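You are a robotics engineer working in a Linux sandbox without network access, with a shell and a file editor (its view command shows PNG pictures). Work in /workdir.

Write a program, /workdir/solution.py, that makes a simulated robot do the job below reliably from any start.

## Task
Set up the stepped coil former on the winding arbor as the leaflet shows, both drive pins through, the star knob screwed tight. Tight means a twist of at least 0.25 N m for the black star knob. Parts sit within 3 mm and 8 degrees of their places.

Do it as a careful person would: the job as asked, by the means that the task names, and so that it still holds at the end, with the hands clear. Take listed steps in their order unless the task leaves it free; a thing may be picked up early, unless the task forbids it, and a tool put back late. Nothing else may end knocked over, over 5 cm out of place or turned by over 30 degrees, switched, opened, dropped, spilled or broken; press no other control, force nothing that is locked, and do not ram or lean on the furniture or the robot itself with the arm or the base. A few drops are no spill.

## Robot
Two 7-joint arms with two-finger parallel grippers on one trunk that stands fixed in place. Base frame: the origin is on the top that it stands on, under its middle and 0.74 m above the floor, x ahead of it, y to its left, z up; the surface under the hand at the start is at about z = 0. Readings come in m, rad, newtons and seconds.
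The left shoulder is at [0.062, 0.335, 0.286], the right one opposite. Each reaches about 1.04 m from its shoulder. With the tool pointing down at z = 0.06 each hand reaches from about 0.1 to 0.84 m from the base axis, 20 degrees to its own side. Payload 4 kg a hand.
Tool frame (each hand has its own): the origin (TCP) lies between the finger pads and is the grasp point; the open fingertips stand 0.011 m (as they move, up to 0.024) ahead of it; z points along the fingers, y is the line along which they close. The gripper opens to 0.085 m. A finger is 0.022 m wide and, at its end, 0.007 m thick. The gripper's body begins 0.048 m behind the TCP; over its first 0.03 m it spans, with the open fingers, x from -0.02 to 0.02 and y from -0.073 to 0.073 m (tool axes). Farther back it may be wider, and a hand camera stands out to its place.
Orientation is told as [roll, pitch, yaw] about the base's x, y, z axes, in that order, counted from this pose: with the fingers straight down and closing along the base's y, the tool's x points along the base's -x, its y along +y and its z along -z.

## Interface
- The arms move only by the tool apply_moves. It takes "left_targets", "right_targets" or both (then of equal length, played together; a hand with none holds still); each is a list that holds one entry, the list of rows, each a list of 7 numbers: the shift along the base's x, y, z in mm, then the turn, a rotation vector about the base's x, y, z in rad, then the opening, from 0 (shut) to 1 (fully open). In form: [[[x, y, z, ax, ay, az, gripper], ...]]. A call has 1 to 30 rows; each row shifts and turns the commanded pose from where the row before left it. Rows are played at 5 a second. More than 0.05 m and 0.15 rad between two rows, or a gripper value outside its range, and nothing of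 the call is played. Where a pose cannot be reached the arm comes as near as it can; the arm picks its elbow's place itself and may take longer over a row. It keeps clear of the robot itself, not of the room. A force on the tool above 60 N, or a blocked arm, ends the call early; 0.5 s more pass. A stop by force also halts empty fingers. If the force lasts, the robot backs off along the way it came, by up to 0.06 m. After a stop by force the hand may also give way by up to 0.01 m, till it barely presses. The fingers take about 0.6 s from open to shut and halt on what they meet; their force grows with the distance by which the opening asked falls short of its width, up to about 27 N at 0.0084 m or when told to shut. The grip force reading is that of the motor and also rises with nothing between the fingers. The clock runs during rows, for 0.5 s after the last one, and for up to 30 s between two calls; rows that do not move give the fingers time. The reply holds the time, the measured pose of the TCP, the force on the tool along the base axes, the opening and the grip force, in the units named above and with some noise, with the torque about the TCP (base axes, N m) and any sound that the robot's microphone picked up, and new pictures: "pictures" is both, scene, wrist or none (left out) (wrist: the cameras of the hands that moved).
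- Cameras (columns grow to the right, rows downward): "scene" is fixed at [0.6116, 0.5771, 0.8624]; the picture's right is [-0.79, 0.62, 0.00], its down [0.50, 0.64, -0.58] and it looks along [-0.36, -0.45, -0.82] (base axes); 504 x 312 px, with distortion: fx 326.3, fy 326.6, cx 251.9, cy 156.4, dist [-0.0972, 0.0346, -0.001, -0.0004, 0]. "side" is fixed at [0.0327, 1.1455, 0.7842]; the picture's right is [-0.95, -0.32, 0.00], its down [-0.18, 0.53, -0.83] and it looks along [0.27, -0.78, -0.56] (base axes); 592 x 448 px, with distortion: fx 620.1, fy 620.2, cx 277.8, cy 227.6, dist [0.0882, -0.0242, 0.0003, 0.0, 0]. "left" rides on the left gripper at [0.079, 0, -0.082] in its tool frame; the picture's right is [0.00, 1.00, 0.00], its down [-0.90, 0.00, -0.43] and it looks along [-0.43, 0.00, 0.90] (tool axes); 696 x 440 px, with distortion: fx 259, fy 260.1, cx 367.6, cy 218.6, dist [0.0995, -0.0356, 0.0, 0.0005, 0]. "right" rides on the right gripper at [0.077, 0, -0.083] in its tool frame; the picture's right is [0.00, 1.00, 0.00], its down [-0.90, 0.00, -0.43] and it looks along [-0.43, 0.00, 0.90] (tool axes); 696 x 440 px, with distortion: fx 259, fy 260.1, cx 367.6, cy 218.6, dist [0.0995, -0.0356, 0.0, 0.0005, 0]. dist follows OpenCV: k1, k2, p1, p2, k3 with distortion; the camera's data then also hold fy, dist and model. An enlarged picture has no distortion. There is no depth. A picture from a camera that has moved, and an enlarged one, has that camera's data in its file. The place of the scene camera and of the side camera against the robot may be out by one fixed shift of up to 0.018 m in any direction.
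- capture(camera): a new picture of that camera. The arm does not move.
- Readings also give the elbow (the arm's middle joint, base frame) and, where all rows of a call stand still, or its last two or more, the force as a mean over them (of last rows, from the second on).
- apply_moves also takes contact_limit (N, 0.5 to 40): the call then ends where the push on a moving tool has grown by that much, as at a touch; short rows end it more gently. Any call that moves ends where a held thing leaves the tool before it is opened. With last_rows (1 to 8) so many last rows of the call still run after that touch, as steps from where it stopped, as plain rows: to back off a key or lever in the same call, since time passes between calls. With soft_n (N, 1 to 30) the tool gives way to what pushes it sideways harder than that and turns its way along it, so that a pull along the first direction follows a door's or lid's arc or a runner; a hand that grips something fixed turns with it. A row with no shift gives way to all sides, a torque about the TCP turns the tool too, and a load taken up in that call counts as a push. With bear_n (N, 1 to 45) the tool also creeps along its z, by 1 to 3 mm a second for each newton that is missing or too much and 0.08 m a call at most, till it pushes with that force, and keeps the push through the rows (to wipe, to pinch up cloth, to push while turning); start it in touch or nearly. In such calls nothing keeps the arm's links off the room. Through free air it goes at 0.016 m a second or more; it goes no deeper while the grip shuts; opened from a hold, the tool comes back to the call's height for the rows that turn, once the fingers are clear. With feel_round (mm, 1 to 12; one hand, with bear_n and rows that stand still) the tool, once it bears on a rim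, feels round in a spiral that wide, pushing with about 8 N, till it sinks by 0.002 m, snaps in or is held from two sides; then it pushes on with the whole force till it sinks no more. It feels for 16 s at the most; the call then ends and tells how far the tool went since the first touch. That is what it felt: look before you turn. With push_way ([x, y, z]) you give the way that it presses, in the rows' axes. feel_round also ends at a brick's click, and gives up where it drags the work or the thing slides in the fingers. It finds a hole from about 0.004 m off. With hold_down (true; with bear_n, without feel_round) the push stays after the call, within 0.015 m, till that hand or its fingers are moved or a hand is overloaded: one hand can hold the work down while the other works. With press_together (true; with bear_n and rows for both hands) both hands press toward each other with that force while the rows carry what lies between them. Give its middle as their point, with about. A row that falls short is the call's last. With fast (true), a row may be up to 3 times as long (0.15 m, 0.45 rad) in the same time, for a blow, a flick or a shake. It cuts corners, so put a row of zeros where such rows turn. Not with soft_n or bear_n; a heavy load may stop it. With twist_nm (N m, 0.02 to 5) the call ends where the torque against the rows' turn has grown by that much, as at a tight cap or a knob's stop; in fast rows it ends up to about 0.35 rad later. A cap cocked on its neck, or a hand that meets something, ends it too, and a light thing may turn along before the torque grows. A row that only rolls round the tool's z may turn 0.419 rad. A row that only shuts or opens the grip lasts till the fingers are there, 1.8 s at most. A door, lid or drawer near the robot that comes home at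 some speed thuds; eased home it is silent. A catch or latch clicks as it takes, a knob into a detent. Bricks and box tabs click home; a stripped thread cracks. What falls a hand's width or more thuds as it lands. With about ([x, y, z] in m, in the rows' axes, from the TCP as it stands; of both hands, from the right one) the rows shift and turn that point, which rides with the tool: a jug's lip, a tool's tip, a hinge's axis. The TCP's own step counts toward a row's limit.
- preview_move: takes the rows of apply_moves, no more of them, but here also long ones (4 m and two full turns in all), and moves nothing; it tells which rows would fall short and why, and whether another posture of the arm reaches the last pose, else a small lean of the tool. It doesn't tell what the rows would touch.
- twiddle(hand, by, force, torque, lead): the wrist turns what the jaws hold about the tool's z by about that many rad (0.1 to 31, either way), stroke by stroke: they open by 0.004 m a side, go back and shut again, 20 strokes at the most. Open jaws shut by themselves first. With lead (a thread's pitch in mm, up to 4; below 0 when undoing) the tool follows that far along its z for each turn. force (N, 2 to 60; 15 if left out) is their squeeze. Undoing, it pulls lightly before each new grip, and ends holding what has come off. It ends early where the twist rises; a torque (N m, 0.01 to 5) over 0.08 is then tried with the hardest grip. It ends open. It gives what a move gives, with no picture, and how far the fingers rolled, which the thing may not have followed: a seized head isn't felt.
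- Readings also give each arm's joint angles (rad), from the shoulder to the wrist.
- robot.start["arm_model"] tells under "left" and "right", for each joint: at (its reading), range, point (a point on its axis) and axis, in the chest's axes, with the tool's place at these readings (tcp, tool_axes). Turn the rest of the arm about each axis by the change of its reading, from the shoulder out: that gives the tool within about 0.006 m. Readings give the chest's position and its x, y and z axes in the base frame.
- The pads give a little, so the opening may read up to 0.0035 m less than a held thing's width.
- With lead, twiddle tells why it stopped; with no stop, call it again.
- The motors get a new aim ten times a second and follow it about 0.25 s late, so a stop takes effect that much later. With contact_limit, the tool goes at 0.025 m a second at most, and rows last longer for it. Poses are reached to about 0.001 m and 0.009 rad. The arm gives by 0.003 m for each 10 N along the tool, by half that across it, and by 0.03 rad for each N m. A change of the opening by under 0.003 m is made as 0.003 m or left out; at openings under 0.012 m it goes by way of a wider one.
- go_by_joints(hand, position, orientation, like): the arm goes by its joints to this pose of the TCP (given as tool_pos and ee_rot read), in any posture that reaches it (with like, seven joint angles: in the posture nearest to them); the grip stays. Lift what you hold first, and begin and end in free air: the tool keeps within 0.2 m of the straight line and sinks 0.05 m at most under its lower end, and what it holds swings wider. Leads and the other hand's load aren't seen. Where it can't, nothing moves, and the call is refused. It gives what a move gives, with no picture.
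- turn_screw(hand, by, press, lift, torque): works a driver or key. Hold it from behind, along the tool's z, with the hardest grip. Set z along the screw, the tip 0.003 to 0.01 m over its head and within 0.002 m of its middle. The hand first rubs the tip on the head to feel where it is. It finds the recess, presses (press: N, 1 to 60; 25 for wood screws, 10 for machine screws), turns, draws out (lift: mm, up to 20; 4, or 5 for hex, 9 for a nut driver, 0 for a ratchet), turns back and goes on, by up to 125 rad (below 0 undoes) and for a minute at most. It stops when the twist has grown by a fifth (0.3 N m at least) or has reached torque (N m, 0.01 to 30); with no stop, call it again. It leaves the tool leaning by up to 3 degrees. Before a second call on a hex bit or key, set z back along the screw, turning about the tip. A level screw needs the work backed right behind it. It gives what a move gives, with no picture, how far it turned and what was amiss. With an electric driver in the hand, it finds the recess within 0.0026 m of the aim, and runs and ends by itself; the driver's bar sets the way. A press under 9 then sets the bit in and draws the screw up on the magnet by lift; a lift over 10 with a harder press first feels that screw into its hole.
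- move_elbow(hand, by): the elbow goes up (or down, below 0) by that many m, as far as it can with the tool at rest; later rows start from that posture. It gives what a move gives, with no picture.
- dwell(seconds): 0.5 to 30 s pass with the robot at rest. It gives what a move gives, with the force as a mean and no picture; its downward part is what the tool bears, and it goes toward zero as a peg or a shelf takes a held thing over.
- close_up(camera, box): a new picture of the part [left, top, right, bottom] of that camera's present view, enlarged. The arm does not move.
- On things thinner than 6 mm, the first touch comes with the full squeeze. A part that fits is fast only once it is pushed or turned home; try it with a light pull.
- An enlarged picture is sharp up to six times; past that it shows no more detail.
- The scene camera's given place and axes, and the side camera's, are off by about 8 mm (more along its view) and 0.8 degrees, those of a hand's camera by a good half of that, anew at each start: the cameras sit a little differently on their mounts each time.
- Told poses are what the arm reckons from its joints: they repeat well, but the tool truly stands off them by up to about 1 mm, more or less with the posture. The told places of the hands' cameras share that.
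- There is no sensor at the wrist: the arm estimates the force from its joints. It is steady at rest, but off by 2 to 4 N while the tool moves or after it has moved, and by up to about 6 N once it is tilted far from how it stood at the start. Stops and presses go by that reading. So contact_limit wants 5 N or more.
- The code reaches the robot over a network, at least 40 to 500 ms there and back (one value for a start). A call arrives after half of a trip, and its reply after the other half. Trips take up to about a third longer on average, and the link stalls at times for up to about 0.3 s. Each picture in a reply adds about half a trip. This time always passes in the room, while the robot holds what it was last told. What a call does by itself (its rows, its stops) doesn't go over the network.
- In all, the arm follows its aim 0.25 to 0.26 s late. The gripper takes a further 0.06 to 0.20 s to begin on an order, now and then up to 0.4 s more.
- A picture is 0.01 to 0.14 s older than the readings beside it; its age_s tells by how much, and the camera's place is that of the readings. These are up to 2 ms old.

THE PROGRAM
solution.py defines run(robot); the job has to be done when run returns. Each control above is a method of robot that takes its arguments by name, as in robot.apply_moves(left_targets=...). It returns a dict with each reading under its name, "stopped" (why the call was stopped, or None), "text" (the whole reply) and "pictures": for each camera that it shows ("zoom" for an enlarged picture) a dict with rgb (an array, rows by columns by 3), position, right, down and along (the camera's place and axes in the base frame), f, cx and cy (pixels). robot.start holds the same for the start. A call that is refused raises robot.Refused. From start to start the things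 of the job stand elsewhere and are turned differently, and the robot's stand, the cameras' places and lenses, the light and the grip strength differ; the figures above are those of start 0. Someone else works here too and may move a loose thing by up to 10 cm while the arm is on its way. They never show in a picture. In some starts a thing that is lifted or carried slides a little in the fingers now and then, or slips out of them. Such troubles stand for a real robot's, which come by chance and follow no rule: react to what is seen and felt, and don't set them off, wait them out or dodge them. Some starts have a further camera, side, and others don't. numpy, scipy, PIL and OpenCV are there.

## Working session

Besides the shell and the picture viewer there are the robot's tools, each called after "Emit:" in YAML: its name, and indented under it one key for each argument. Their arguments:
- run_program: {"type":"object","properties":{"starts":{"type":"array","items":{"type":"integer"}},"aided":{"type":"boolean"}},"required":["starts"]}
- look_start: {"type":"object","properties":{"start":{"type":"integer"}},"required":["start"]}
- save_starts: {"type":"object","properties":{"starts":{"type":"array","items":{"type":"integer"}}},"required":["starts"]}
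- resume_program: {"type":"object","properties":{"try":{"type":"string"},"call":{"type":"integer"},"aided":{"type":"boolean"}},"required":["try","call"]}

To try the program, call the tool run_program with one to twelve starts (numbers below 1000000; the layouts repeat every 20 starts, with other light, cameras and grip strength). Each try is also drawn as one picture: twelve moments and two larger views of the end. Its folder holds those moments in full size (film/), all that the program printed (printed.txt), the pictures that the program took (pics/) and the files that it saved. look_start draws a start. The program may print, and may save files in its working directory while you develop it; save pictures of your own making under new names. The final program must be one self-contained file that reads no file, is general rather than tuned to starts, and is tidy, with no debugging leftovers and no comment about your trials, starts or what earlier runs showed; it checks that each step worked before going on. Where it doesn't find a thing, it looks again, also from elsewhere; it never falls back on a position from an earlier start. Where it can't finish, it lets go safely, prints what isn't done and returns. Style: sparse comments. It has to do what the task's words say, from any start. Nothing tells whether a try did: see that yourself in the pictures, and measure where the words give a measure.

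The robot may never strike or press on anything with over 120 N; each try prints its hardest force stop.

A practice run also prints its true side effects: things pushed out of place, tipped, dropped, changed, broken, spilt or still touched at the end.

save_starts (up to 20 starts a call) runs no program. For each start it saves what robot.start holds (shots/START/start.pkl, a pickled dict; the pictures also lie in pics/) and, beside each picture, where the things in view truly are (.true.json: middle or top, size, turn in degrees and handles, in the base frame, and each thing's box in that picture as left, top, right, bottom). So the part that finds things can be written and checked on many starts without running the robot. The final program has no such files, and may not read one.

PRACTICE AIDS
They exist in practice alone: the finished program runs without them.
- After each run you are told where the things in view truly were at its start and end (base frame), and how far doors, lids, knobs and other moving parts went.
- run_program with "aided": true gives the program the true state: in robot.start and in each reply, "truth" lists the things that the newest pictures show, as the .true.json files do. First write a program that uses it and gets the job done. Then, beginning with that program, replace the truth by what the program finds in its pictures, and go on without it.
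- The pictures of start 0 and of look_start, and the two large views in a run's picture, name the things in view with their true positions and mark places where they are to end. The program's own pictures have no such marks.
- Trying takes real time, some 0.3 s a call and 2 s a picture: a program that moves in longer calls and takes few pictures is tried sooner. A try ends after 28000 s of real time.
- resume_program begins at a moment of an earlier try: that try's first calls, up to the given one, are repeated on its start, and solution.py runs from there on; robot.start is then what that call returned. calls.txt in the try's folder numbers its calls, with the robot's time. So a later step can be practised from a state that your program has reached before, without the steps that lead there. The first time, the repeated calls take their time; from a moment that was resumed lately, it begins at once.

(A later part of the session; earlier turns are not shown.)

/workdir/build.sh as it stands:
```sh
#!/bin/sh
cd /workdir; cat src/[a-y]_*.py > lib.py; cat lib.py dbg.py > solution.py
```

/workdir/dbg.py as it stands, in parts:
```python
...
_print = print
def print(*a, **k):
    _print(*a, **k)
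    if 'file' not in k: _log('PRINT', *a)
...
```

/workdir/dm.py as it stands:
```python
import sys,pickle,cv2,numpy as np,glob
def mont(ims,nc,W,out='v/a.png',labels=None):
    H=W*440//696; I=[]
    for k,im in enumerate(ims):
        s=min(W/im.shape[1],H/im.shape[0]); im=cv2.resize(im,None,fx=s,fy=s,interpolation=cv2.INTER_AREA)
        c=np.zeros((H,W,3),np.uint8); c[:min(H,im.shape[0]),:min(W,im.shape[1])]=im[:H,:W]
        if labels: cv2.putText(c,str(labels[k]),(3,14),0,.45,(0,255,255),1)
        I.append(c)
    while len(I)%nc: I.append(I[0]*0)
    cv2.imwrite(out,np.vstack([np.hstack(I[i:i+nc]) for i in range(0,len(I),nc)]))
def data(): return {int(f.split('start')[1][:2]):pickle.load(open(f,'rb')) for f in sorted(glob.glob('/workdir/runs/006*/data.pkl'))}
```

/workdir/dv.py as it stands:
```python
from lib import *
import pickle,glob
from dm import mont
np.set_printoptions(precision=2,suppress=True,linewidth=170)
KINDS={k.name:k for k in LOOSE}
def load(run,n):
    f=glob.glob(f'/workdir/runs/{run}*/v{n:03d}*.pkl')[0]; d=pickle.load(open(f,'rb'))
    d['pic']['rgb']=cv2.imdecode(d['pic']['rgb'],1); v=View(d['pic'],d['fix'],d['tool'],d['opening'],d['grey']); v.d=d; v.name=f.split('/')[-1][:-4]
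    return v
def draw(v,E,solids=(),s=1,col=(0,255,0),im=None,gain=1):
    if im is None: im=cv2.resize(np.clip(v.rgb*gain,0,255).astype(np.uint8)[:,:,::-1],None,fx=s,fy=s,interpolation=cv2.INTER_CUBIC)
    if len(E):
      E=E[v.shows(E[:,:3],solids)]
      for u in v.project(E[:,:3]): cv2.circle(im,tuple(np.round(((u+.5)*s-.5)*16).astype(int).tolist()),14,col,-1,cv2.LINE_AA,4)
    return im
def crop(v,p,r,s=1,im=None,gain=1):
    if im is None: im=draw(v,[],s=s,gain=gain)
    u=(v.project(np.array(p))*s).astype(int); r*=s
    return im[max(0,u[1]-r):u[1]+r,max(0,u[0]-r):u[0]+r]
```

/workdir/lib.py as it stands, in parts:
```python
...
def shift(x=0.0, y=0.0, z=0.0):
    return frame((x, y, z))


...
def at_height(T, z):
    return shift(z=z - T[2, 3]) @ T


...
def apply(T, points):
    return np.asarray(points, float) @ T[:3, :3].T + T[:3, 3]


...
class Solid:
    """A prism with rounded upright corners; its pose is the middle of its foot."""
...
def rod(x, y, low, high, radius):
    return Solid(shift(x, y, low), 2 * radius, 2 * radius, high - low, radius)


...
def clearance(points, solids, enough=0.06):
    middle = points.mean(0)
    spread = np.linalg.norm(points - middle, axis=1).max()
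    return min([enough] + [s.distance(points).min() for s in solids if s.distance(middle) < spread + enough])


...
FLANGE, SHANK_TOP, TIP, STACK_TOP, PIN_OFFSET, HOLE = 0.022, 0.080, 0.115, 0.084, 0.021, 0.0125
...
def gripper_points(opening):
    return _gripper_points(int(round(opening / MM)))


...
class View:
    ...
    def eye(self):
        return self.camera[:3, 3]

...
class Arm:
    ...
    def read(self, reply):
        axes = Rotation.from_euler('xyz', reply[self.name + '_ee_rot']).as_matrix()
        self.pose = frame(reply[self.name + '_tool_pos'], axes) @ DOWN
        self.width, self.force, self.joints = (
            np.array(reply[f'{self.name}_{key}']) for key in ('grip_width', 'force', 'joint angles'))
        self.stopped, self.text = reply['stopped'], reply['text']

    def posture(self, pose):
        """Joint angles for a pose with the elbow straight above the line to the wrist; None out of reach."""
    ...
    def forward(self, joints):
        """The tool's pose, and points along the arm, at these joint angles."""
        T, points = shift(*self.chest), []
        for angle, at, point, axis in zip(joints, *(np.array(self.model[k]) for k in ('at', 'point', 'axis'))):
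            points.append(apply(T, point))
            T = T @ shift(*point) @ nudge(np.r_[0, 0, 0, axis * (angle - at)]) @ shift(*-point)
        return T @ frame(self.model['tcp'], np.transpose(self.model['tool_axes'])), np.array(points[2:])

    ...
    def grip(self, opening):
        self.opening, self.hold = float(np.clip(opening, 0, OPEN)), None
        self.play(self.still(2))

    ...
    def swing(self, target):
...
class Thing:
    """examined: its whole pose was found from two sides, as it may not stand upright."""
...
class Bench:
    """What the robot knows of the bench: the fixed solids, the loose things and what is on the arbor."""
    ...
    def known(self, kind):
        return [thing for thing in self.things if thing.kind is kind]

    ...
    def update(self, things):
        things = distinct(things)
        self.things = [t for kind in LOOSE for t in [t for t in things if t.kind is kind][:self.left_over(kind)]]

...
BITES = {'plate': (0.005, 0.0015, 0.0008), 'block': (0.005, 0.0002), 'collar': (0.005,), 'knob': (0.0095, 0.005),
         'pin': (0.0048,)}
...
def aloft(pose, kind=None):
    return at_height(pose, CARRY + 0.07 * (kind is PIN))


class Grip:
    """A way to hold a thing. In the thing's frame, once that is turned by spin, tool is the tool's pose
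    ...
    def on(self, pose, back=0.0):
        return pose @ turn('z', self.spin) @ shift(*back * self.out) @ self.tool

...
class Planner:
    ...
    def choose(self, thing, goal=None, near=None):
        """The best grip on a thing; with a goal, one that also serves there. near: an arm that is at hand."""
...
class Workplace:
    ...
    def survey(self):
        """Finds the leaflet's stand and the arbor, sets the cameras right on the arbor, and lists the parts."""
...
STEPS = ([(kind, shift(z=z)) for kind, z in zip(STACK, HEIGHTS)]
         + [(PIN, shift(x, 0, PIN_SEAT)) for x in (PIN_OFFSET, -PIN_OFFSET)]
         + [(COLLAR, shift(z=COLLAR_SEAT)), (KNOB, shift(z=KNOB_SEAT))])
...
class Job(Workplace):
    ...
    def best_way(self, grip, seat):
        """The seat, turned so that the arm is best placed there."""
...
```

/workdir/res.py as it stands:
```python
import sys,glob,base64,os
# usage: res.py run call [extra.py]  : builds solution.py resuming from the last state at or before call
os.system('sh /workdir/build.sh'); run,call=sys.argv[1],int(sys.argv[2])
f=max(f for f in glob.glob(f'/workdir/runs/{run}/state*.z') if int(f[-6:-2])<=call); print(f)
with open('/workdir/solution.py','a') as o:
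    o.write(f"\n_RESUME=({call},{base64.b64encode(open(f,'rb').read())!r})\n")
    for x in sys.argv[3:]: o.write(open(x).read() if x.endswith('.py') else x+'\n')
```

```bash
cd /workdir && grep -v "look v\|^.*creep" runs/019_start26/log.txt | cut -c1-230 | sed -n 12,110p
```

```text
[24|70]     fit spot_arbor winding arbor 0.89 d [ 0.1 -0.2 -0.9] [0.  0.4 0. ] -> [367.3  42.1   5.1] y0.0 l0.4 err [-2.3  2.1  4.6] -90.0 tilt 0
[24|70]     fit spot_arbor winding arbor 0.97 d [ 0.   0.  -0.1] [ 0.1 -0.   0.8] -> [367.2  42.1   5. ] y90.2 l0.5 err [-2.2  2.1  4.5] 0.2 tilt 0
[24|70] calibrate left [369.6  39.7   0. ] y90.3 l0.0 fix [ 2.2 -2.4  3.7] [ 9.9 -1.5 -2. ] cpu 0.4
[24|70] notice lpl(242,201,16|1.0) lpl(332,345,16|0.8) lbl(416,-288,0|1.2) mbl(178,22,0|1.2) mpl(241,345,16|0.8) sbl(301,-157,0|1.1) spl(332,202,16|0.9) dpi(451,-113,4|0.6) dpi(449,-156,4|0.6) bco(349,-334,0|0.9) skn(265,-273,0|0.
[25|82] STEP large cheek plate
[25|82] plan large cheek plate [241.8 201.2  16. ] y90.3 l0.0 right spin 3.1 tilt 0.42 tip [-1.3  0.   5.5] w 56.0 gap 20 mounts True cpu 1.0
[29|98] notice lpl(331,347,16|1.1) lpl(242,202,16|0.9) lbl(416,-288,0|1.2) mbl(178,22,0|1.2) mpl(241,346,16|1.0) sbl(301,-157,0|1.1) spl(332,202,16|0.9) dpi(451,-113,4|0.6) dpi(449,-156,4|0.6) bco(349,-334,0|0.9) skn(265,-273,0|0.
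[29|98] plan large cheek plate [241.5 202.3  16. ] y90.0 l0.0 right spin 3.1 tilt 0.42 tip [-1.3  0.   5.5] w 56.0 gap 20 mounts True cpu 0.6
[33|104]     fit measure large cheek plate 0.89 d [-0.8 -0.1 -0. ] [-0.2 -0.   0.1] -> [241.6 201.5  16. ] y90.1 l0.2 err [ 0.6 -0.5 -0.5] 0.1 tilt 0
[33|104]     fit measure large cheek plate 0.88 d [-0. -0.  0.] [0. 0. 0.] -> [241.6 201.5  16. ] y90.1 l0.0 err [ 0.6 -0.5 -0.5] 0.1 tilt 0
[44|121]     fit fit_in_hand large cheek plate 0.91 d [ 0.5  0.2 -0.7] [ 0.2 -0.   0.1] -> [370.3 -89.2 134.4] y-89.8 l0.3 err [ 0.3 -0.2 -0.1] 0.2 tilt 1
[44|121]     fit sight_arbor winding arbor 0.95 d [ 0.5 -0.5  0.5] [0. 0. 0.] -> [370.   40.2   0.5] y90.2 l0.0 err [0.  0.2 0. ] 0.2 tilt 0
[47|125]     fit fit_in_hand large cheek plate 0.95 d [ 0.2  0.  -1. ] [-0.1 -2.8  0.1] -> [370.8  41.  120.5] y-89.2 l2.7 err [-0.2  0.1 -0. ] -0.2 tilt 3
[49|126]     fit fit_in_hand large cheek plate 0.91 d [0.  0.  0.1] [-0.1 -0.1 -0. ] -> [370.5  41.5 120.6] y-90.1 l0.2 err [ 0.5 -0.5  0.1] -0.1 tilt 0
[57|137]   call apply_moves stopped in row 7 (right hand): the force on the tool changed by as much as was asked; the commanded pose now lies on the row's line, as far along as the tool got []
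[59|145]   call apply_moves stopped in row 2 (right hand): it sank and bears again, or is held from two sides; the commanded pose is now the measured one []
[59|145]   feel topped in row 2 (right hand): it sank and bears again, or is held from two sides; the commanded pose is now the measured one
[65|152]     fit is_seated large cheek plate 0.83 d [ 0.2  0.7 -0.7] [-0.1  0.3 -0.1] -> [370.7  39.9  21.8] y-89.9 l0.3 err [ 0.7 -0.1 -0.7] 0.1 tilt 0
[65|152] is_seated large cheek plate True cpu 0.0
[66|154] STEP large former block
[66|154] plan large former block [ 415.8 -288.     0. ] y70.0 l0.0 right spin 3.1 tilt 0.33 tip [3.  0.  5.6] w 42.0 gap 20 mounts True cpu 0.3
[69|159] notice lpl(331,347,16|1.1) lbl(417,-288,0|1.3) mbl(178,22,0|1.2) mpl(241,346,16|1.0) sbl(302,-157,0|1.2) spl(332,202,16|0.9) dpi(450,-156,4|1.0) dpi(451,-113,4|0.6) bco(350,-334,0|1.1) skn(265,-273,0|0.7) cpu 0.7
[69|159] plan large former block [ 416.8 -288.5    0. ] y70.0 l0.0 right spin 3.1 tilt 0.33 tip [3.  0.  5.6] w 42.0 gap 20 mounts True cpu 0.2
[73|163]     fit measure large former block 1.00 d [-0.9 -0.2  0.4] [ 0.  -0.2 -0.1] -> [ 416.7 -289.4    0.4] y69.9 l0.2 err [-0.3 -0.4  0.4] -0.1 tilt 0
[73|163]     fit measure large former block 1.00 d [-0. -0.  0.] [ 0.  0. -0.] -> [ 416.6 -289.5    0. ] y69.9 l0.0 err [-0.4 -0.5  0. ] -0.1 tilt 0
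[84|179]     fit fit_in_hand large former block 0.95 d [ 1.3  0.2 -2.8] [ 0.1 -0.7  0.1] -> [371.2 -71.6 132.4] y-89.6 l0.4 err [ 0.2 -0.6  0.4] 0.4 tilt 1
[84|179]     fit sight_arbor winding arbor 0.96 d [-0.1  0.2 -0.3] [0. 0. 0.] -> [369.9  40.    0.2] y90.2 l0.0 err [-0.1  0.  -0.3] 0.2 tilt 0
[84|179] PRINT Trying again: the large former block sits too badly in the fingers.
[84|179] free_spot [ 460.  -390.     0.5] y90.0 l0.0 cpu 0.3
[94|212] notice lpl(331,347,16|1.1) lbl(461,-390,0|1.3) mbl(178,22,0|1.2) mpl(241,346,16|1.0) sbl(302,-157,0|1.2) spl(332,202,16|0.9) dpi(450,-156,4|1.0) dpi(451,-113,4|0.6) bco(350,-335,0|0.8) skn(265,-273,0|0.7) cpu 0.8
[94|212] suspects large former block [array([ 459., -388.,    5.])] cpu 0.2
[100|224] identify large former block [ 459. -388.    5.] [0.0] ['v022_examine', 'v023_examine'] ('[ 460.4 -390.2    0. ] y90.0 l0.0', 'err [-0.6 -0.2  0. ] -0.0 tilt 0') cpu 3.8
[100|224] locate large former block [ 460.  -390.     7.5] cpu 5.0
[100|224] STEP large former block
[100|224] plan large former block [ 460.4 -390.2    0. ] y90.0 l0.0 right spin 0.0 tilt 0.33 tip [3.  0.  5.6] w 42.0 gap 20 mounts True cpu 0.3
[103|232] notice lpl(331,347,16|1.1) lbl(460,-390,0|inf) mbl(178,22,0|1.2) mpl(241,346,16|1.0) sbl(302,-157,0|1.2) spl(332,202,16|0.9) dpi(450,-156,4|1.0) dpi(451,-113,4|0.6) bco(350,-335,0|0.8) skn(265,-273,0|0.7) cpu 0.6
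[103|232] plan large former block [ 460.4 -390.2    0. ] y90.0 l0.0 right spin 0.0 tilt 0.33 tip [3.  0.  5.6] w 42.0 gap 20 mounts True cpu 0.2
[107|236]     fit confirm large former block 0.97 d [-0.3  0.   0.6] [ 0.   0.1 -0.1] -> [ 460.3 -390.5    0.6] y89.9 l0.1 err [-0.7 -0.5  0.6] -0.1 tilt 0
[118|260]     fit fit_in_hand large former block 0.93 d [0.8 0.2 0.1] [0.1 0.1 0.1] -> [371.  -69.9 135.4] y-89.7 l0.2 err [ 0.  -0.9  0.4] 0.3 tilt 0
[118|260]     fit sight_arbor winding arbor 0.97 d [-0.1  0.2  0.1] [0. 0. 0.] -> [369.7  40.    0.4] y90.2 l0.0 err [-0.3 -0.  -0.1] 0.2 tilt 0
[118|260] PRINT Trying again: the large former block sits too badly in the fingers.
[118|260] free_spot [ 460.  -390.     0.5] y90.0 l0.0 cpu 0.3
[128|292] notice lpl(331,347,16|1.1) lbl(461,-391,0|1.3) mbl(178,22,0|1.2) mpl(241,346,16|1.0) sbl(302,-157,0|1.2) spl(332,202,16|0.9) dpi(450,-156,4|1.0) dpi(451,-113,4|0.6) bco(349,-335,0|0.8) skn(265,-273,0|0.7) cpu 0.6
[128|292] suspects large former block [array([ 459., -389.,    5.])] cpu 0.2
[134|305] identify large former block [ 459. -389.    5.] [0.0] ['v029_examine', 'v030_examine'] ('[ 460.3 -391.3    0. ] y90.2 l0.0', 'err [-0.7  0.7  0. ] 0.2 tilt 0') cpu 3.4
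[134|305] locate large former block [ 460.  -390.     7.5] cpu 4.5
[134|305] STEP large former block
[134|305] plan large former block [ 460.3 -391.3    0. ] y90.2 l0.0 right spin 0.0 tilt 0.33 tip [3.  0.  5.6] w 42.0 gap 20 mounts True cpu 0.2
[137|312] notice lpl(331,347,16|1.1) lbl(460,-391,0|inf) mbl(178,22,0|1.2) mpl(241,346,16|1.0) sbl(302,-157,0|1.2) spl(332,202,16|0.9) dpi(450,-156,4|1.0) dpi(451,-113,4|0.6) bco(349,-335,0|0.8) skn(265,-273,0|0.7) cpu 0.6
[137|312] plan large former block [ 460.3 -391.3    0. ] y90.2 l0.0 right spin 0.0 tilt 0.33 tip [3.  0.  5.6] w 42.0 gap 20 mounts True cpu 0.2
[141|316]     fit confirm large former block 0.93 d [-0.6  0.   0.6] [ 0.   0.1 -0.1] -> [ 460.3 -391.8    0.6] y90.1 l0.1 err [-0.7  0.2  0.6] 0.1 tilt 0
[149|337]     fit fit_in_hand large former block 0.92 d [0.7 0.1 0.4] [-0.3 -0.3  0. ] -> [370.8 -71.3 135.9] y-89.7 l0.5 err [-0.1 -0.2 -0.1] 0.3 tilt 1
[149|337]     fit sight_arbor winding arbor 0.99 d [-0.  -0.4 -0. ] [0. 0. 0.] -> [370.1  40.    0.4] y90.2 l0.0 err [ 0.1 -0.  -0.1] 0.2 tilt 0
[149|337] PRINT Trying again: the large former block sits too badly in the fingers.
[149|337] free_spot [ 460.  -390.     0.5] y90.0 l0.0 cpu 0.3
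[159|370] notice lpl(331,347,16|1.1) lbl(462,-390,0|1.5) mbl(178,22,0|1.2) mpl(241,346,16|1.0) sbl(302,-157,0|1.2) spl(332,202,16|0.9) dpi(450,-156,4|1.0) dpi(451,-113,4|0.6) bco(350,-335,0|0.8) skn(265,-273,0|0.7) cpu 0.6
[159|370] suspects large former block [array([ 460., -387.,    5.])] cpu 0.1
[165|382] identify large former block [ 460. -387.    5.] [0.0] ['v036_examine', 'v037_examine'] ('[ 461.  -390.4    0. ] y90.3 l0.0', 'err [-1.  -0.4  0. ] 0.3 tilt 0') cpu 3.1
[165|382] locate large former block [ 460.  -390.     7.5] cpu 4.1
[165|382] STEP large former block
[165|382] plan large former block [ 461.  -390.4    0. ] y90.3 l0.0 right spin 0.0 tilt 0.33 tip [3.  0.  5.6] w 42.0 gap 20 mounts True cpu 0.2
[168|388] notice lpl(331,347,16|1.1) lbl(461,-390,0|inf) mbl(178,22,0|1.2) mpl(241,346,16|1.0) sbl(302,-157,0|1.2) spl(332,202,16|0.9) dpi(450,-156,4|1.0) dpi(451,-113,4|0.6) bco(350,-335,0|0.8) skn(265,-273,0|0.7) cpu 0.5
[168|388] plan large former block [ 461.  -390.4    0. ] y90.3 l0.0 right spin 0.0 tilt 0.33 tip [3.  0.  5.6] w 42.0 gap 20 mounts True cpu 0.2
[172|393]     fit confirm large former block 0.98 d [-0.4 -0.   0.5] [ 0.   0.1 -0.1] -> [ 461.  -390.7    0.5] y90.2 l0.2 err [-1.  -0.7  0.5] 0.2 tilt 0
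[180|412]     fit fit_in_hand large former block 0.94 d [ 0.2  0.2 -0.4] [ 0.  -0.2 -0. ] -> [370.9 -70.4 134.9] y-89.9 l0.2 err [-0.1 -0.4 -0.1] 0.1 tilt 0
[180|412]     fit sight_arbor winding arbor 0.96 d [0.2 0.4 0. ] [0. 0. 0.] -> [369.7  40.1   0.4] y90.2 l0.0 err [-0.3  0.1 -0.1] 0.2 tilt 0
[180|412] PRINT Trying again: the large former block sits too badly in the fingers.
[180|412] free_spot [ 460.  -390.     0.5] y90.0 l0.0 cpu 0.3
[190|445] notice lpl(331,347,16|1.1) lbl(461,-391,0|1.3) mbl(178,22,0|1.2) mpl(241,346,16|1.0) sbl(302,-157,0|1.2) spl(332,202,16|0.9) dpi(450,-156,4|1.0) dpi(451,-113,4|0.6) bco(350,-335,0|0.8) skn(265,-273,0|0.7) cpu 0.7
[190|445] suspects large former block [array([ 459., -388.,    5.])] cpu 0.2
[196|457] identify large former block [ 459. -388.    5.] [0.0] ['v043_examine', 'v044_examine'] ('[ 460.6 -391.     0. ] y90.2 l0.0', 'err [-0.4  0.   0. ] 0.2 tilt 0') cpu 3.1
[196|457] locate large former block [ 460.  -390.     7.5] cpu 4.1
[196|457] STEP large former block
[196|457] plan large former block [ 460.6 -391.     0. ] y90.2 l0.0 right spin 0.0 tilt 0.33 tip [3.  0.  5.6] w 42.0 gap 20 mounts True cpu 0.2
[199|464] notice lpl(331,347,16|1.1) lbl(461,-391,0|inf) mbl(178,22,0|1.2) mpl(241,346,16|1.0) sbl(302,-157,0|1.2) spl(332,202,16|0.9) dpi(450,-156,4|1.0) dpi(451,-113,4|0.6) bco(350,-335,0|0.8) skn(265,-273,0|0.7) cpu 0.5
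[199|464] plan large former block [ 460.6 -391.     0. ] y90.2 l0.0 right spin 0.0 tilt 0.33 tip [3.  0.  5.6] w 42.0 gap 20 mounts True cpu 0.2
[203|469]     fit confirm large former block 0.98 d [-0.3 -0.1  0.5] [ 0.   0.1 -0.1] -> [ 460.6 -391.3    0.5] y90.1 l0.2 err [-0.3 -0.3  0.5] 0.1 tilt 0
[214|492]     fit fit_in_hand large former block 0.99 d [ 1.3  0.2 -3.1] [ 0.1 -1.7  0.1] -> [370.1 -70.2 132.6] y-89.6 l1.7 err [ 0.1 -0.   0.6] 0.4 tilt 2
[214|492]     fit sight_arbor winding arbor 0.97 d [-0.2 -0.1 -0. ] [0. 0. 0.] -> [369.8  39.9   0.4] y90.2 l0.0 err [-0.2 -0.1 -0.1] 0.2 tilt 0
[217|495]     fit fit_in_hand large former block 0.93 d [0. 0. 0.] [ 0.1  0.  -0. ] -> [370.5  41.1 120.8] y-89.7 l0.3 err [ 0.5  0.1 -0.2] 0.3 tilt 0
[229|514]     fit is_seated large former block 0.99 d [-0.3 -0.1 -0.1] [-0.1  0.  -0. ] -> [369.8  40.2  27.4] y-89.8 l0.1 err [-0.2  0.2  0.4] 0.2 tilt 0
[229|514] is_seated large former block True cpu 0.0
[230|516] STEP large cheek plate
[230|516] plan large cheek plate [331.5 346.5  16. ] y90.3 l0.0 left spin 3.1 tilt 0.33 tip [-0.8  0.   5.3] w 56.0 gap 20 mounts True cpu 1.4
[234|536] notice lpl(332,347,16|1.0) mbl(178,22,0|1.2) mpl(242,346,16|1.2) sbl(302,-157,0|1.2) spl(332,203,16|0.9) dpi(450,-156,4|1.0) dpi(451,-113,4|0.6) bco(350,-335,0|0.8) skn(265,-273,0|0.7) cpu 2.0
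[234|536] plan large cheek plate [331.6 346.6  16. ] y90.2 l0.0 left spin 3.1 tilt 0.33 tip [-0.8  0.   5.3] w 56.0 gap 20 mounts True cpu 0.8
[238|543]     fit measure large cheek plate 0.88 d [-0.5  0.2  0. ] [-0.2 -0.  -0.1] -> [331.4 346.1  16. ] y90.1 l0.2 err [-0.6  0.1 -0.5] 0.1 tilt 0
[238|543]     fit measure large cheek plate 0.87 d [ 0. -0.  0.] [0. 0. 0.] -> [331.4 346.1  16. ] y90.2 l0.0 err [-0.6  0.1 -0.5] 0.2 tilt 0
[248|566]     fit fit_in_hand large cheek plate 0.95 d [ 0.1 -0.2  0.6] [-0.1 -0.1 -0.1] -> [368.7 156.4 135.6] y89.8 l0.2 err [-0.4 -0.6  0.1] -0.2 tilt 0
[248|566]     fit sight_arbor winding arbor 0.93 d [-0.  -0.2 -0.5] [0. 0. 0.] -> [370.   39.9  -0.1] y90.2 l0.0 err [ 0.  -0.1 -0.6] 0.2 tilt 0
[248|566] PRINT Trying again: the large cheek plate sits too badly in the fingers.
[248|566] free_spot [490.  450.    0.5] y-90.0 l0.0 cpu 0.3
[258|599] notice lpl(490,450,0|1.1) mbl(178,22,0|1.2) mpl(242,346,16|1.2) sbl(302,-157,0|1.2) spl(332,203,16|0.9) dpi(450,-156,4|1.0) dpi(451,-113,4|0.6) bco(350,-335,0|0.8) skn(265,-273,0|0.7) cpu 0.9
[258|599] suspects large cheek plate [array([492., 452.,   5.])] cpu 0.2
[264|612] identify large cheek plate [492. 452.   5.] [0.0] ['v056_examine', 'v057_examine'] ('[490.4 450.1   0. ] y90.0 l0.0', 'err [ 0.4  0.1 -0.5] -0.0 tilt 0') cpu 3.9
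[264|612] locate large cheek plate [490. 450.   3.] cpu 5.2
[264|612] STEP large cheek plate
[264|612] plan large cheek plate [490.4 450.1   0. ] y90.0 l0.0 left spin 3.1 tilt 0.52 tip [-8.4  0.   6.5] w 56.0 gap 20 mounts True cpu 0.6
[267|620] notice lpl(490,450,0|inf) mbl(178,22,0|1.2) mpl(242,346,16|1.2) sbl(302,-157,0|1.2) spl(332,203,16|0.9) dpi(450,-156,4|1.0) dpi(451,-113,4|0.6) bco(350,-335,0|0.8) skn(265,-273,0|0.7) cpu 0.6
```

```bash
cd /workdir && grep -v "look v\|notice\|suspects" runs/019_start26/log.txt | cut -c1-200 | awk -F'[[|]' '$2>=264' | head -70
```

```text
[264|612] identify large cheek plate [492. 452.   5.] [0.0] ['v056_examine', 'v057_examine'] ('[490.4 450.1   0. ] y90.0 l0.0', 'err [ 0.4  0.1 -0.5] -0.0 tilt 0') cpu 3.9
[264|612] locate large cheek plate [490. 450.   3.] cpu 5.2
[264|612] STEP large cheek plate
[264|612] plan large cheek plate [490.4 450.1   0. ] y90.0 l0.0 left spin 3.1 tilt 0.52 tip [-8.4  0.   6.5] w 56.0 gap 20 mounts True cpu 0.6
[267|620] plan large cheek plate [490.4 450.1   0. ] y90.0 l0.0 left spin 3.1 tilt 0.52 tip [-8.4  0.   6.5] w 56.0 gap 20 mounts True cpu 0.5
[271|625]     fit confirm large cheek plate 0.00 d [0. 0. 0.] [0. 0. 0.] -> [490.4 450.1   0. ] y90.0 l0.0 err [50.4 25.1 -0.5] -0.0 tilt 0
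[271|625] PRINT Trying again: the large cheek plate does not lie as expected.
[281|651] identify large cheek plate [442. 426.   5.] [0.0] ['v061_examine', 'v062_examine'] ('[440.3 424.8   0. ] y90.4 l0.0', 'err [ 0.3 -0.2 -0.5] 0.4 tilt 0') cpu 3.9
[281|651] locate large cheek plate [490.4 450.1   2.5] cpu 5.6
[281|651] STEP large cheek plate
[281|651] plan large cheek plate [440.3 424.8   0. ] y90.4 l0.0 left spin 3.1 tilt 0.52 tip [-8.4  0.   6.5] w 56.0 gap 20 mounts True cpu 0.6
[284|660] plan large cheek plate [440.3 424.8   0. ] y90.4 l0.0 left spin 3.1 tilt 0.52 tip [-8.4  0.   6.5] w 56.0 gap 20 mounts True cpu 0.5
[288|664]     fit confirm large cheek plate 0.99 d [0.1 0.  0.1] [-0.2  0.1 -0.1] -> [440.3 424.9   0.1] y90.3 l0.3 err [ 0.3 -0.1 -0.4] 0.3 tilt 0
[290|668] creep left off [ 0.1  0.3 -0.2] F [0.7 0.5 1.2] None cpu 0.0
[292|672] creep left off [-0.1 -0.6  0.1] F [-0.3  0.4 -1.7] None cpu 0.0
[293|674]   call apply_moves stopped in row 4 (left hand): the held thing left the tool; the commanded pose is now the measured one []
[294|675] PRINT Trying again: the large cheek plate slipped out of the fingers.
[304|700] identify large cheek plate [440. 425.   5.] [0.0] ['v066_examine', 'v067_examine'] ('[438.8 423.4   0. ] y90.3 l0.0', 'err [-0.2 -0.6 -0.5] 0.3 tilt 0') cpu 3.8
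[304|700] locate large cheek plate [440.3 423.3 124.7] cpu 6.0
[304|700] STEP large cheek plate
[304|700] plan large cheek plate [438.8 423.4   0. ] y90.3 l0.0 left spin 3.1 tilt 0.52 tip [-8.4  0.   6.5] w 56.0 gap 20 mounts True cpu 0.6
[307|709] plan large cheek plate [438.8 423.4   0. ] y90.3 l0.0 left spin 3.1 tilt 0.52 tip [-8.4  0.   6.5] w 56.0 gap 20 mounts True cpu 0.5
[311|714]     fit confirm large cheek plate 0.90 d [0.1 0.  0.2] [-0.2  0.  -0.1] -> [438.8 423.5   0.2] y90.3 l0.2 err [-0.2 -0.5 -0.3] 0.3 tilt 0
[312|717] creep left off [ 0.5 -0.2 -0.7] F [0.4 1.  1.3] None cpu 0.0
[314|720] creep left off [ 0.1 -0.  -0.1] F [ 0.1 -0.1 -2. ] None cpu 0.0
[316|723] REFUSED go_by_joints it found no way there; nothing moved
[316|723] PRINT Trying again: the left arm cannot get there: it found no way there; nothing moved.
[316|723] free_spot [490.  450.    0.5] y-90.0 l0.0 cpu 0.3
[318|726]   call apply_moves stopped in row 7 (left hand): the held thing left the tool; the commanded pose is now the measured one []
[319|728] PRINT Trying again: the large cheek plate slipped out of the fingers.
[329|753] identify large cheek plate [502. 450.   5.] [0.0] ['v071_examine', 'v072_examine'] ('[500.3 448.6   0. ] y78.6 l0.0', 'err [ 0.3 -0.4 -0.5] 0.6 tilt 0') cpu 3.4
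[329|753] locate large cheek plate [489.4 447.4  65.5] cpu 4.7
[329|753] STEP large cheek plate
[329|753] plan large cheek plate [500.3 448.6   0. ] y78.6 l0.0 left spin 3.1 tilt 0.52 tip [-8.4  0.   6.5] w 56.0 gap 20 mounts True cpu 0.6
[332|762] plan large cheek plate [500.3 448.6   0. ] y78.6 l0.0 left spin 3.1 tilt 0.52 tip [-8.4  0.   6.5] w 56.0 gap 20 mounts True cpu 0.5
[336|766]     fit confirm large cheek plate 0.94 d [0.2 0.2 0.2] [-0.1  0.1 -0.1] -> [500.2 448.8   0.2] y78.5 l0.1 err [ 0.2 -0.2 -0.3] 0.5 tilt 0
[340|772] creep left off [-0.1  0.   0.3] F [-0.7  0.5  1.1] None cpu 0.0
[342|776] creep left off [ 0.3 -0.  -0.3] F [-0.5  0.  -1.9] None cpu 0.0
[344|778] REFUSED go_by_joints it found no way there; nothing moved
[344|778] PRINT Trying again: the left arm cannot get there: it found no way there; nothing moved.
[344|778] free_spot [490.  450.    0.5] y-90.0 l0.0 cpu 0.3
[346|782]   call apply_moves stopped in row 8 (left hand): the held thing left the tool; the commanded pose is now the measured one []
[347|784] PRINT Trying again: the large cheek plate slipped out of the fingers.
[357|809] identify large cheek plate [491. 452.   5.] [0.0] ['v076_examine', 'v077_examine'] ('[489.1 450.1   0. ] y91.9 l0.0', 'err [ 0.1  0.1 -0.5] -0.1 tilt 0') cpu 3.8
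[357|809] locate large cheek plate [490.2 448.   54.7] cpu 5.1
[357|809] STEP large cheek plate
[357|809] plan large cheek plate [489.1 450.1   0. ] y91.9 l0.0 left spin 3.1 tilt 0.52 tip [-8.4  0.   6.5] w 56.0 gap 20 mounts True cpu 0.6
[360|817] plan large cheek plate [489.1 450.1   0. ] y91.9 l0.0 left spin 3.1 tilt 0.52 tip [-8.4  0.   6.5] w 56.0 gap 20 mounts True cpu 0.5
[364|822]     fit confirm large cheek plate 0.96 d [0.1 0.1 0.2] [-0.1  0.  -0.1] -> [489.  450.2   0.2] y91.8 l0.1 err [ 0.   0.2 -0.3] -0.2 tilt 0
[368|828] creep left off [-0.1 -0.1 -0.3] F [-1.1 -0.8 -0.3] None cpu 0.0
[370|832] creep left off [ 0.2 -0.2  0.2] F [ 0.4  0.4 -2.6] None cpu 0.0
[372|834] REFUSED go_by_joints it found no way there; nothing moved
[372|834] PRINT Trying again: the left arm cannot get there: it found no way there; nothing moved.
[372|834] free_spot [490.  450.    0.5] y-90.0 l0.0 cpu 0.3
[375|840] creep left off [-0.1  0.3  0.4] F [-0.9 -0.2  0. ] None cpu 0.0
[387|868] identify large cheek plate [491. 452.   5.] [0.0] ['v081_examine', 'v082_examine'] ('[490.  450.9   0. ] y90.0 l0.0', 'err [ 0.  -0.1 -0.5] -0.0 tilt 0') cpu 3.8
[387|868] locate large cheek plate [490. 450.   3.] cpu 5.3
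[387|868] STEP large cheek plate
[387|868] plan large cheek plate [490.  450.9   0. ] y90.0 l0.0 left spin 3.1 tilt 0.52 tip [-8.4  0.   6.5] w 56.0 gap 20 mounts True cpu 0.6
[390|877] plan large cheek plate [490.  450.9   0. ] y90.0 l0.0 left spin 3.1 tilt 0.52 tip [-8.4  0.   6.5] w 56.0 gap 20 mounts True cpu 0.5
[394|882]     fit confirm large cheek plate 0.94 d [-0.1  0.2  0.1] [-0.1  0.  -0.1] -> [489.8 450.7   0.1] y89.9 l0.1 err [-0.2 -0.3 -0.4] -0.1 tilt 0
[398|888] creep left off [0.5 0.2 0.5] F [-0.4 -0.3  0.5] None cpu 0.0
[400|891] creep left off [ 0.8 -0.1 -0.4] F [ 0.  -0.1 -1.6] None cpu 0.0
[402|893] REFUSED go_by_joints it found no way there; nothing moved
[402|893] PRINT Trying again: the left arm cannot get there: it found no way there; nothing moved.
[402|893] free_spot [490.  450.    0.5] y-90.0 l0.0 cpu 0.3
[405|900] creep left off [0.7 0.1 0.3] F [0.2 0.3 0.9] None cpu 0.0
[417|928] identify large cheek plate [492. 452.   5.] [0.0] ['v086_examine', 'v087_examine'] ('[490.8 450.    0. ] y89.9 l0.0', 'err [-0.2 -0.  -0.5] -0.1 tilt 0') cpu 3.6
[417|928] locate large cheek plate [490. 450.   3.] cpu 5.0
[417|928] STEP large cheek plate
```

```bash
cd /workdir && sed -n '312,319p' runs/019_start26/calls.txt | cut -c1-400; grep -n "REFUSED" runs/01[0-9]*/log.txt | cut -c1-120 | awk -F: '{print $1}' | uniq -c; grep -n "TILT\|tilt" old/src1/e_plan.py | head -30
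```

```text
312 716.6 s apply_moves
313 718.6 s apply_moves
314 720.3 s apply_moves
315 722.6 s apply_moves
316 724.5 s go_by_joints
317 726.5 s apply_moves
318 728.0 s dwell
319 731.5 s apply_moves
      1 runs/018_start40/log.txt
     10 runs/019_start26/log.txt
7:TILTS = (0, 0.12, 0.24, 0.33, 0.42, 0.52, 0.62, -0.2, -0.33, -0.45, -0.58)
15:    def __init__(self, arm, kind, spin, tilt, offset, gap, floor, lengthwise=False, roll=0.0):
16:        self.arm, self.kind, self.spin, self.tilt, self.offset, self.roll = arm, kind, spin, tilt, offset, roll
19:        low = max(GRIP_DEPTH[kind.family], floor) + 0.011 * abs(np.sin(tilt))
20:        self.tool = (turn('z', lengthwise * PI / 2) @ shift(offset, 0, low) @ turn('y', tilt) @ DOWN
22:        self.mounts = not lengthwise and abs(offset) < 0.016 and not (kind is KNOB and tilt)
23:        self.cost = (abs(tilt) * (2 if tilt < 0 else 1) + 15 * abs(offset) + 600 * offset ** 2
93:        for arm, spin, tilt, (offset, lengthwise, roll), gap in itertools.product(
94:                self.arms, np.arange(0, 6.2, kind.period or PI / 6), TILTS, ways, (0.02, 0.012, 0.007)):
95:            grip = Grip(arm, kind, spin, tilt, offset, gap, floor, lengthwise, roll)
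115:            key = grip.arm.name, grip.tilt, grip.offset
```

```bash
cd /workdir && grep -v "look v\|notice\|suspects" runs/019_start28/log.txt | cut -c1-200 | awk -F'[[|]' '$2>=60 && $2<=300' | grep -v "fit measure\|STEP\|is_seated\|sight_arbor"
```

```text
[60|136] plan large former block [ 477.3 -337.5    0. ] y166.1 l0.0 right spin 0.0 tilt 0.33 tip [3.  0.  5.6] w 42.0 gap 20 mounts True cpu 0.2
[63|144] plan large former block [ 478.6 -339.1    0. ] y166.2 l0.0 right spin 0.0 tilt 0.33 tip [3.  0.  5.6] w 42.0 gap 20 mounts True cpu 0.2
[68|151] creep right off [-0.3 -0.2 -0.4] F [1.9 1.1 1.7] None cpu 0.0
[70|154] creep right off [ 0.1 -0.4  0.2] F [2.1 0.2 1.5] None cpu 0.0
[75|164]     fit fit_in_hand large former block 0.98 d [ 0.9 -0.3  0.2] [ 0.4  0.3 -0. ] -> [370.3 -72.3 135.4] y-89.5 l0.5 err [ 0.3 -0.3  0.4] 0.5 tilt 1
[75|164] PRINT Trying again: the large former block sits too badly in the fingers.
[75|164] free_spot [190.   30.    0.5] y-90.0 l0.0 cpu 0.3
[79|174] creep right off [ 0.9  0.1 -0.1] F [-0.6 -0.1 -0.2] None cpu 0.0
[91|198] identify large former block [193.  29.   5.] [0.0] ['v021_examine', 'v022_examine'] ('[191.5  30.4   0. ] y90.1 l0.0', 'err [0.5 0.4 0. ] 0.1 tilt 0') cpu 3.9
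[91|198] locate large former block [190.   30.    7.5] cpu 5.3
[91|198] plan large former block [191.5  30.4   0. ] y90.1 l0.0 right spin 3.1 tilt 0.33 tip [3.  0.  5.6] w 42.0 gap 20 mounts True cpu 0.3
[94|212] plan large former block [191.5  30.4   0. ] y90.1 l0.0 right spin 3.1 tilt 0.33 tip [3.  0.  5.6] w 42.0 gap 20 mounts True cpu 0.2
[98|217]     fit confirm large former block 0.98 d [ 0.3 -0.1  0.2] [-0.  -0.  -0.1] -> [191.6  30.7   0.2] y90.1 l0.0 err [0.6 0.7 0.2] 0.1 tilt 0
[102|223] creep right off [ 0.1 -0.5  0.1] F [-0.1 -1.   1.2] None cpu 0.0
[104|226] creep right off [0.7 0.1 0.6] F [ 0.1 -1.   0.9] None cpu 0.0
[105|228]   call apply_moves stopped in row 4 (right hand): the held thing left the tool; the commanded pose is now the measured one []
[106|229] PRINT Trying again: the large former block slipped out of the fingers.
[116|248] identify large former block [193.  30.   5.] [0.0] ['v026_examine', 'v027_examine'] ('[191.8  30.6   0. ] y90.0 l0.0', 'err [-0.2 -0.4  0. ] 0.0 tilt 0') cpu 3.5
[116|248] locate large former block [191.8  20.5 126.8] cpu 4.8
[116|248] plan large former block [191.8  30.6   0. ] y90.0 l0.0 right spin 3.1 tilt 0.33 tip [3.  0.  5.6] w 42.0 gap 20 mounts True cpu 0.3
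[119|262] plan large former block [191.8  30.6   0. ] y90.0 l0.0 right spin 3.1 tilt 0.33 tip [3.  0.  5.6] w 42.0 gap 20 mounts True cpu 0.2
[123|266]     fit confirm large former block 0.98 d [ 0.5 -0.   0.2] [-0. -0. -0.] -> [191.8  31.2   0.2] y90.0 l0.0 err [-0.2  0.2  0.2] -0.0 tilt 0
[127|273] creep right off [-0.5 -0.2  0.3] F [ 0.4 -0.2  1.7] None cpu 0.0
[129|276] creep right off [-0.1 -0.3 -0.1] F [ 1.2 -0.2  0.2] None cpu 0.0
[134|283]     fit fit_in_hand large former block 1.00 d [ 0.2 -0.4 -0.3] [0.1 0.  0. ] -> [369.9 -70.6 134.6] y-89.5 l0.2 err [-0.1  0.4  0.6] 0.5 tilt 0
[134|283] PRINT Trying again: the large former block sits too badly in the fingers.
[134|283] free_spot [190.   30.    0.5] y-90.0 l0.0 cpu 0.3
[136|287]   call go_by_joints stopped (right hand): the held thing left the tool; the commanded pose is now the measured one ['heard: thud']
[137|289] PRINT Trying again: the large former block slipped out of the fingers.
[146|307] identify large former block [254.  12.   5.] [0.0] ['v033_examine', 'v034_examine'] ('[255.   11.9   0. ] y95.5 l0.0', 'err [ 0.  -0.1  0. ] 0.5 tilt 0') cpu 3.3
[146|307] locate large former block [249.   -0.2 209.4] cpu 4.5
[146|307] plan large former block [255.   11.9   0. ] y95.5 l0.0 left spin 0.0 tilt 0.33 tip [3.  0.  5.6] w 42.0 gap 20 mounts True cpu 0.3
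[150|321] plan large former block [255.   11.9   0. ] y95.5 l0.0 left spin 0.0 tilt 0.33 tip [3.  0.  5.6] w 42.0 gap 20 mounts True cpu 0.2
[154|326]     fit confirm large former block 0.99 d [0.4 0.8 0.4] [-0.   0.  -0.3] -> [254.2  12.2   0.4] y95.2 l0.0 err [-0.8  0.2  0.4] 0.2 tilt 0
[158|331] creep left off [-0.   0.4  0. ] F [ 0.5 -1.7  0. ] None cpu 0.0
[160|335] creep left off [-0.1 -0.1  0.7] F [ 0.3 -1.3 -0.3] None cpu 0.0
[165|341]     fit fit_in_hand large former block 0.99 d [-0.6  0.2  0.4] [ 0.2 -0.   0.1] -> [369.1 152.2 135.3] y90.2 l0.1 err [-0.9  0.2  0.3] 0.2 tilt 0
[168|345]     fit fit_in_hand large former block 0.96 d [ 0.  0. -0.] [ 0.1 -0.  -0. ] -> [368.6  40.6 119.7] y90.2 l0.5 err [-0.4 -0.4  0.7] 0.2 tilt 1
[173|351] creep left off [-0.3  0.4 -0.6] F [ 0.1 -0.2 -1. ] None cpu 0.0
[174|352] creep left off [ 0.7 -0.5  0.2] F [ 0.5 -0.6 -1.2] None cpu 0.0
[175|354] creep left off [-0.1  0.1 -0.1] F [ 0.2 -1.  -0.8] None cpu 0.0
[176|356] creep left off [-0.   0.2  0.2] F [ 1.6 -2.6 -0.3] None cpu 0.0
[177|359] creep left off [-0.1 -0.1  0.3] F [-0.1 -1.3 -0.7] None cpu 0.0
[183|367] plan large cheek plate [422.7 358.7  16. ] y79.2 l0.0 left spin 3.1 tilt 0.42 tip [-1.3  0.   5.5] w 56.0 gap 20 mounts True cpu 0.7
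[186|379] plan large cheek plate [421.8 357.2  16. ] y78.5 l0.0 left spin 3.1 tilt 0.42 tip [-1.3  0.   5.5] w 56.0 gap 20 mounts True cpu 0.5
[192|388] creep left off [ 0.2 -0.5  0.1] F [ 0.7 -1.   2.4] None cpu 0.0
[194|391] creep left off [ 0.2  0.2 -0. ] F [-0.7 -1.7  0.8] None cpu 0.0
[199|407]     fit fit_in_hand large cheek plate 0.89 d [-1.5  0.2  0.1] [-0.2  0.3 -0. ] -> [367.9 170.2 135.2] y90.0 l0.2 err [-0.1  0.2 -0.3] -0.0 tilt 0
[202|411]     fit fit_in_hand large cheek plate 0.91 d [-0.   0.  -0.1] [-0.3 -0.1  0. ] -> [369.   40.5 119.2] y90.5 l0.2 err [-1.  -0.5 -0.3] 0.5 tilt 1
[207|417] creep left off [-0.6 -0.5  0.7] F [ 1.2 -1.3  0.7] None cpu 0.0
[208|418] creep left off [-0.3  0.1 -0.7] F [-0.1 -1.1 -1.1] None cpu 0.0
[209|420] creep left off [0.1 0.  0.4] F [-0.2 -1.1 -0.3] None cpu 0.0
[210|422] creep left off [ 0.4 -0.2 -0.3] F [ 0.1 -0.9 -0.4] None cpu 0.0
[211|424] creep left off [ 0.2 -0.3  0.3] F [ 0.5 -1.1 -0.1] None cpu 0.0
[217|432] plan medium former block [ 497.9 -119.     0. ] y93.9 l0.0 left spin 0.0 tilt 0.62 tip [ -7.2 -12.1  15.4] w 11.7 gap 6 mounts False cpu 9.1
[221|446] plan medium former block [ 497.  -121.2    0. ] y93.4 l0.0 left spin 0.0 tilt 0.62 tip [ -7.2 -12.1  15.4] w 11.7 gap 6 mounts False cpu 8.0
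[226|460] creep left off [-0.9  0.3 -0.8] F [ 0.  -0.6 -1. ] None cpu 0.0
[228|463] creep left off [ 0.2 -0.7 -0.1] F [ 1.1 -0.9 -2.6] None cpu 0.0
[228|463] free_spot [190.  -30.    0.5] y45.0 l0.0 cpu 0.3
[232|473] creep left off [ 0.5 -0.6  1.9] F [-1.2 -0.3  6.6] None cpu 0.0
[234|477] PRINT Trying again: the medium former block had to be set down for a better grip.
[244|500] identify medium former block [192. -27.   5.] [0.0] ['v050_examine', 'v051_examine'] ('[189.8 -30.9   0. ] y44.6 l0.0', 'err [-1.2  0.1  0. ] -0.4 tilt 0') cpu 3.8
[244|500] locate medium former block [190.  -30.    7.5] cpu 4.8
[244|500] plan medium former block [189.8 -30.9   0. ] y44.6 l0.0 right spin 3.1 tilt 0.00 tip [0. 0. 2.] w 36.0 gap 20 mounts True cpu 0.1
[248|526] plan medium former block [189.8 -30.9   0. ] y44.6 l0.0 right spin 3.1 tilt 0.00 tip [0. 0. 2.] w 36.0 gap 20 mounts True cpu 0.1
[252|531]     fit confirm medium former block 0.95 d [ 0.9 -0.5  0.4] [0.1 0.  0.3] -> [190.8 -30.6   0.4] y44.9 l0.1 err [-0.2  0.4  0.4] -0.1 tilt 0
[255|536] creep right off [-0.4 -0.9 -0.6] F [ 0.9 -0.5  0.8] None cpu 0.0
[257|539] creep right off [ 0.3 -0.4  1. ] F [ 1.2  0.9 -0.5] None cpu 0.0
[262|547]     fit fit_in_hand medium former block 0.88 d [-0.8 -0.3  0.8] [ 0.2 -0.1  0.2] -> [369.4 -29.  135.8] y-89.6 l0.3 err [ 0.4 -0.  -0.2] 0.4 tilt 0
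[265|550]     fit fit_in_hand medium former block 0.90 d [ 0.1  0.  -0.1] [ 0.1 -0.   0. ] -> [371.   40.2 120.3] y-89.6 l0.3 err [0.  0.2 0.3] 0.4 tilt 0
[270|556] creep right off [ 0.1  0.2 -1. ] F [2.3 0.9 0.7] None cpu 0.0
[271|557] creep right off [-0.2 -0.7  0.5] F [2.  0.6 0.9] None cpu 0.0
[272|558] creep right off [-0.1  1.3 -0.2] F [2.  0.8 1.2] None cpu 0.0
[273|561] creep right off [ 0.3 -0.4  0.7] F [1.3 0.3 1.2] None cpu 0.0
[274|563] creep right off [ 0.4 -0.   0.1] F [2.2 2.7 2.5] None cpu 0.0
[280|571] plan medium cheek plate [333.5 374.7  16. ] y78.6 l0.0 left spin 3.1 tilt 0.00 tip [0. 0. 1.] w 50.0 gap 20 mounts True cpu 0.2
[284|588] plan medium cheek plate [333.6 374.7  16. ] y78.8 l0.0 left spin 3.1 tilt 0.00 tip [0. 0. 1.] w 50.0 gap 20 mounts True cpu 0.2
[292|598] creep left off [-1.  -0.4 -0.8] F [-0.1 -1.7  1.5] None cpu 0.0
[294|601] creep left off [0.2 0.3 0. ] F [ 0.4 -2.4 -0.4] None cpu 0.0
[299|612]     fit fit_in_hand medium cheek plate 0.86 d [-1.7  0.2  0.9] [ 0.   0.  -0.1] -> [369.3 110.4 135.7] y90.4 l0.2 err [-0.7 -0.5  0.2] 0.4 tilt 0
```

```bash
cd /workdir && cat >> dv.py <<'EOF'
import zlib,types
def state(run,call):
    f=max(f for f in glob.glob(f'/workdir/runs/{run}/state*.z') if int(f[-6:-2])<=call); st=pickle.loads(zlib.decompress(open(f,'rb').read()))
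    def dec(v): return Solid(v[1], *v[2], v[3]) if isinstance(v, tuple) and v[0] == 'S' else [dec(x) for x in v] if isinstance(v, list) else v
    job=Job(types.SimpleNamespace(start=pickle.load(open('/workdir/shots/0/start.pkl','rb'))))
    for a,d in zip(job.arms,st['arms']): vars(a).update(d)
    job.bench=Bench(st['bench']['arbor'],np.eye(4)); vars(job.bench).update({k:dec(v) for k,v in st['bench'].items()})
    job.bench.things=[Thing(KINDS[t[0]],*t[1:]) for t in st['things']]; job.bench.mounted=[(KINDS[n],s) for n,s in st['mounted']]
    job.planner=Planner(job.arms,job.bench); return job
EOF
cat > t16.py <<'EOF'
from dv import *
job=state('019_start26',305); b=job.bench; kind,seat=STEPS[len(b.mounted)]
t=b.known(kind)[0]; grip=job.planner.choose(t,b.arbor@seat); arm=grip.arm
q0=arm.posture(aloft(grip.on(t.pose)))
hover = b.arbor @ at_height(job.best_way(grip, seat), TIP + 0.02) @ grip.tool
camera = hover @ arm.mount; ray = camera[:3, :3] @ (0, -0.44, 1); aim = camera[:3, 3] + ray * (0.02 - camera[2, 3]) / ray[2]
T=aloft(shift(*(b.arbor[:2, 3] - aim[:2])) @ hover); q1=arm.posture(T); print(q0,q1,T)
for q in np.linspace(q0,q1,8): print(arm.forward(q)[0][:3,3])
thread = rod(0, 0, 0.06, TIP, 0.005)
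for k,s in STEPS[:5]:
  for bite in BITES[k.family][:2]:
    o=[]
    for tilt in (0,.12,.24,.33,.38,.42,.47,.52,.62):
        g=Grip(arm,k,0,shift(0,0,k.middle[2]),tilt,bite,k.width,(),True)
        o.append(clearance(apply(s@g.tool,gripper_points(k.width)),[thread])*1e3)
    print(k.name,bite,np.array(o))
EOF
python t16.py
```

```text
[ 0.16  0.35  0.    1.92  0.6   1.05 -2.09] [-0.07  0.2   0.    2.14 -0.65  0.95  2.07] [[ 0.   -1.    0.    0.37]
 [-0.87 -0.   -0.5   0.2 ]
 [ 0.5   0.   -0.87  0.21]
 [ 0.    0.    0.    1.  ]]
[0.44 0.42 0.21]
[0.41 0.39 0.19]
[0.38 0.36 0.18]
[0.36 0.33 0.18]
[0.35 0.29 0.18]
[0.35 0.26 0.18]
[0.36 0.22 0.19]
[0.37 0.2  0.21]
large cheek plate 0.005 [-1.   -1.25 -4.24 -4.21 -3.23 -1.01  1.9   4.92 11.11]
large cheek plate 0.0015 [-1.   -3.56 -2.71 -3.38 -3.63 -3.7  -0.29  3.16 10.08]
large former block 0.005 [-1.   -1.1  -2.81 -5.   -2.33 -0.03  3.    6.13 12.52]
large former block 0.0002 [-1.   -3.26 -3.29 -1.3  -4.11 -2.71  0.81  4.36 11.49]
large cheek plate 0.005 [-1.   -1.25 -1.53 -1.93 -1.67 -1.01  1.9   4.92 11.11]
large cheek plate 0.0015 [-1.   -3.5  -1.29 -1.03  1.04  1.91  1.84  3.54 10.1 ]
medium former block 0.005 [ 4.37  5.65  7.79  8.45  9.48 10.57 11.17 12.04 13.04]
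medium former block 0.0002 [ 9.17 10.23 10.76 11.09 11.57 11.94 11.61 11.76 13.  ]
medium cheek plate 0.005 [11.86 13.16 14.94 15.72 16.13 16.65 17.58 17.91 19.07]
medium cheek plate 0.0015 [15.36 16.34 16.96 17.49 17.7  17.89 18.35 18.96 19.74]
```

```bash
cd /workdir && cat > x_ref.py <<'EOF'
def _test(robot):
    job=Job(robot); job.survey(); arm=job.arms[1]; np.set_printoptions(precision=2)
    _print(arm.joints, arm.posture(arm.pose), job.arms[0].joints, job.arms[0].pose[:3,3])
    q1=np.array([-0.07,0.2,0.,2.14,-0.65,0.95,2.07]); q0=arm.joints.copy()
    def go(q):
        try: arm.swing(arm.forward(q)[0]); _print('ok',q,arm.joints); return True
        except Trouble as t: _print('no',q,t)
    go(q1)
    for f in (.75,.5,.25):
        if go(q0+f*(q1-q0)): break
    go(q1)
    _print(arm.text)
EOF
python res.py 019_start26 315 x_ref.py
```

```text
/workdir/runs/019_start26/state0304.z
```

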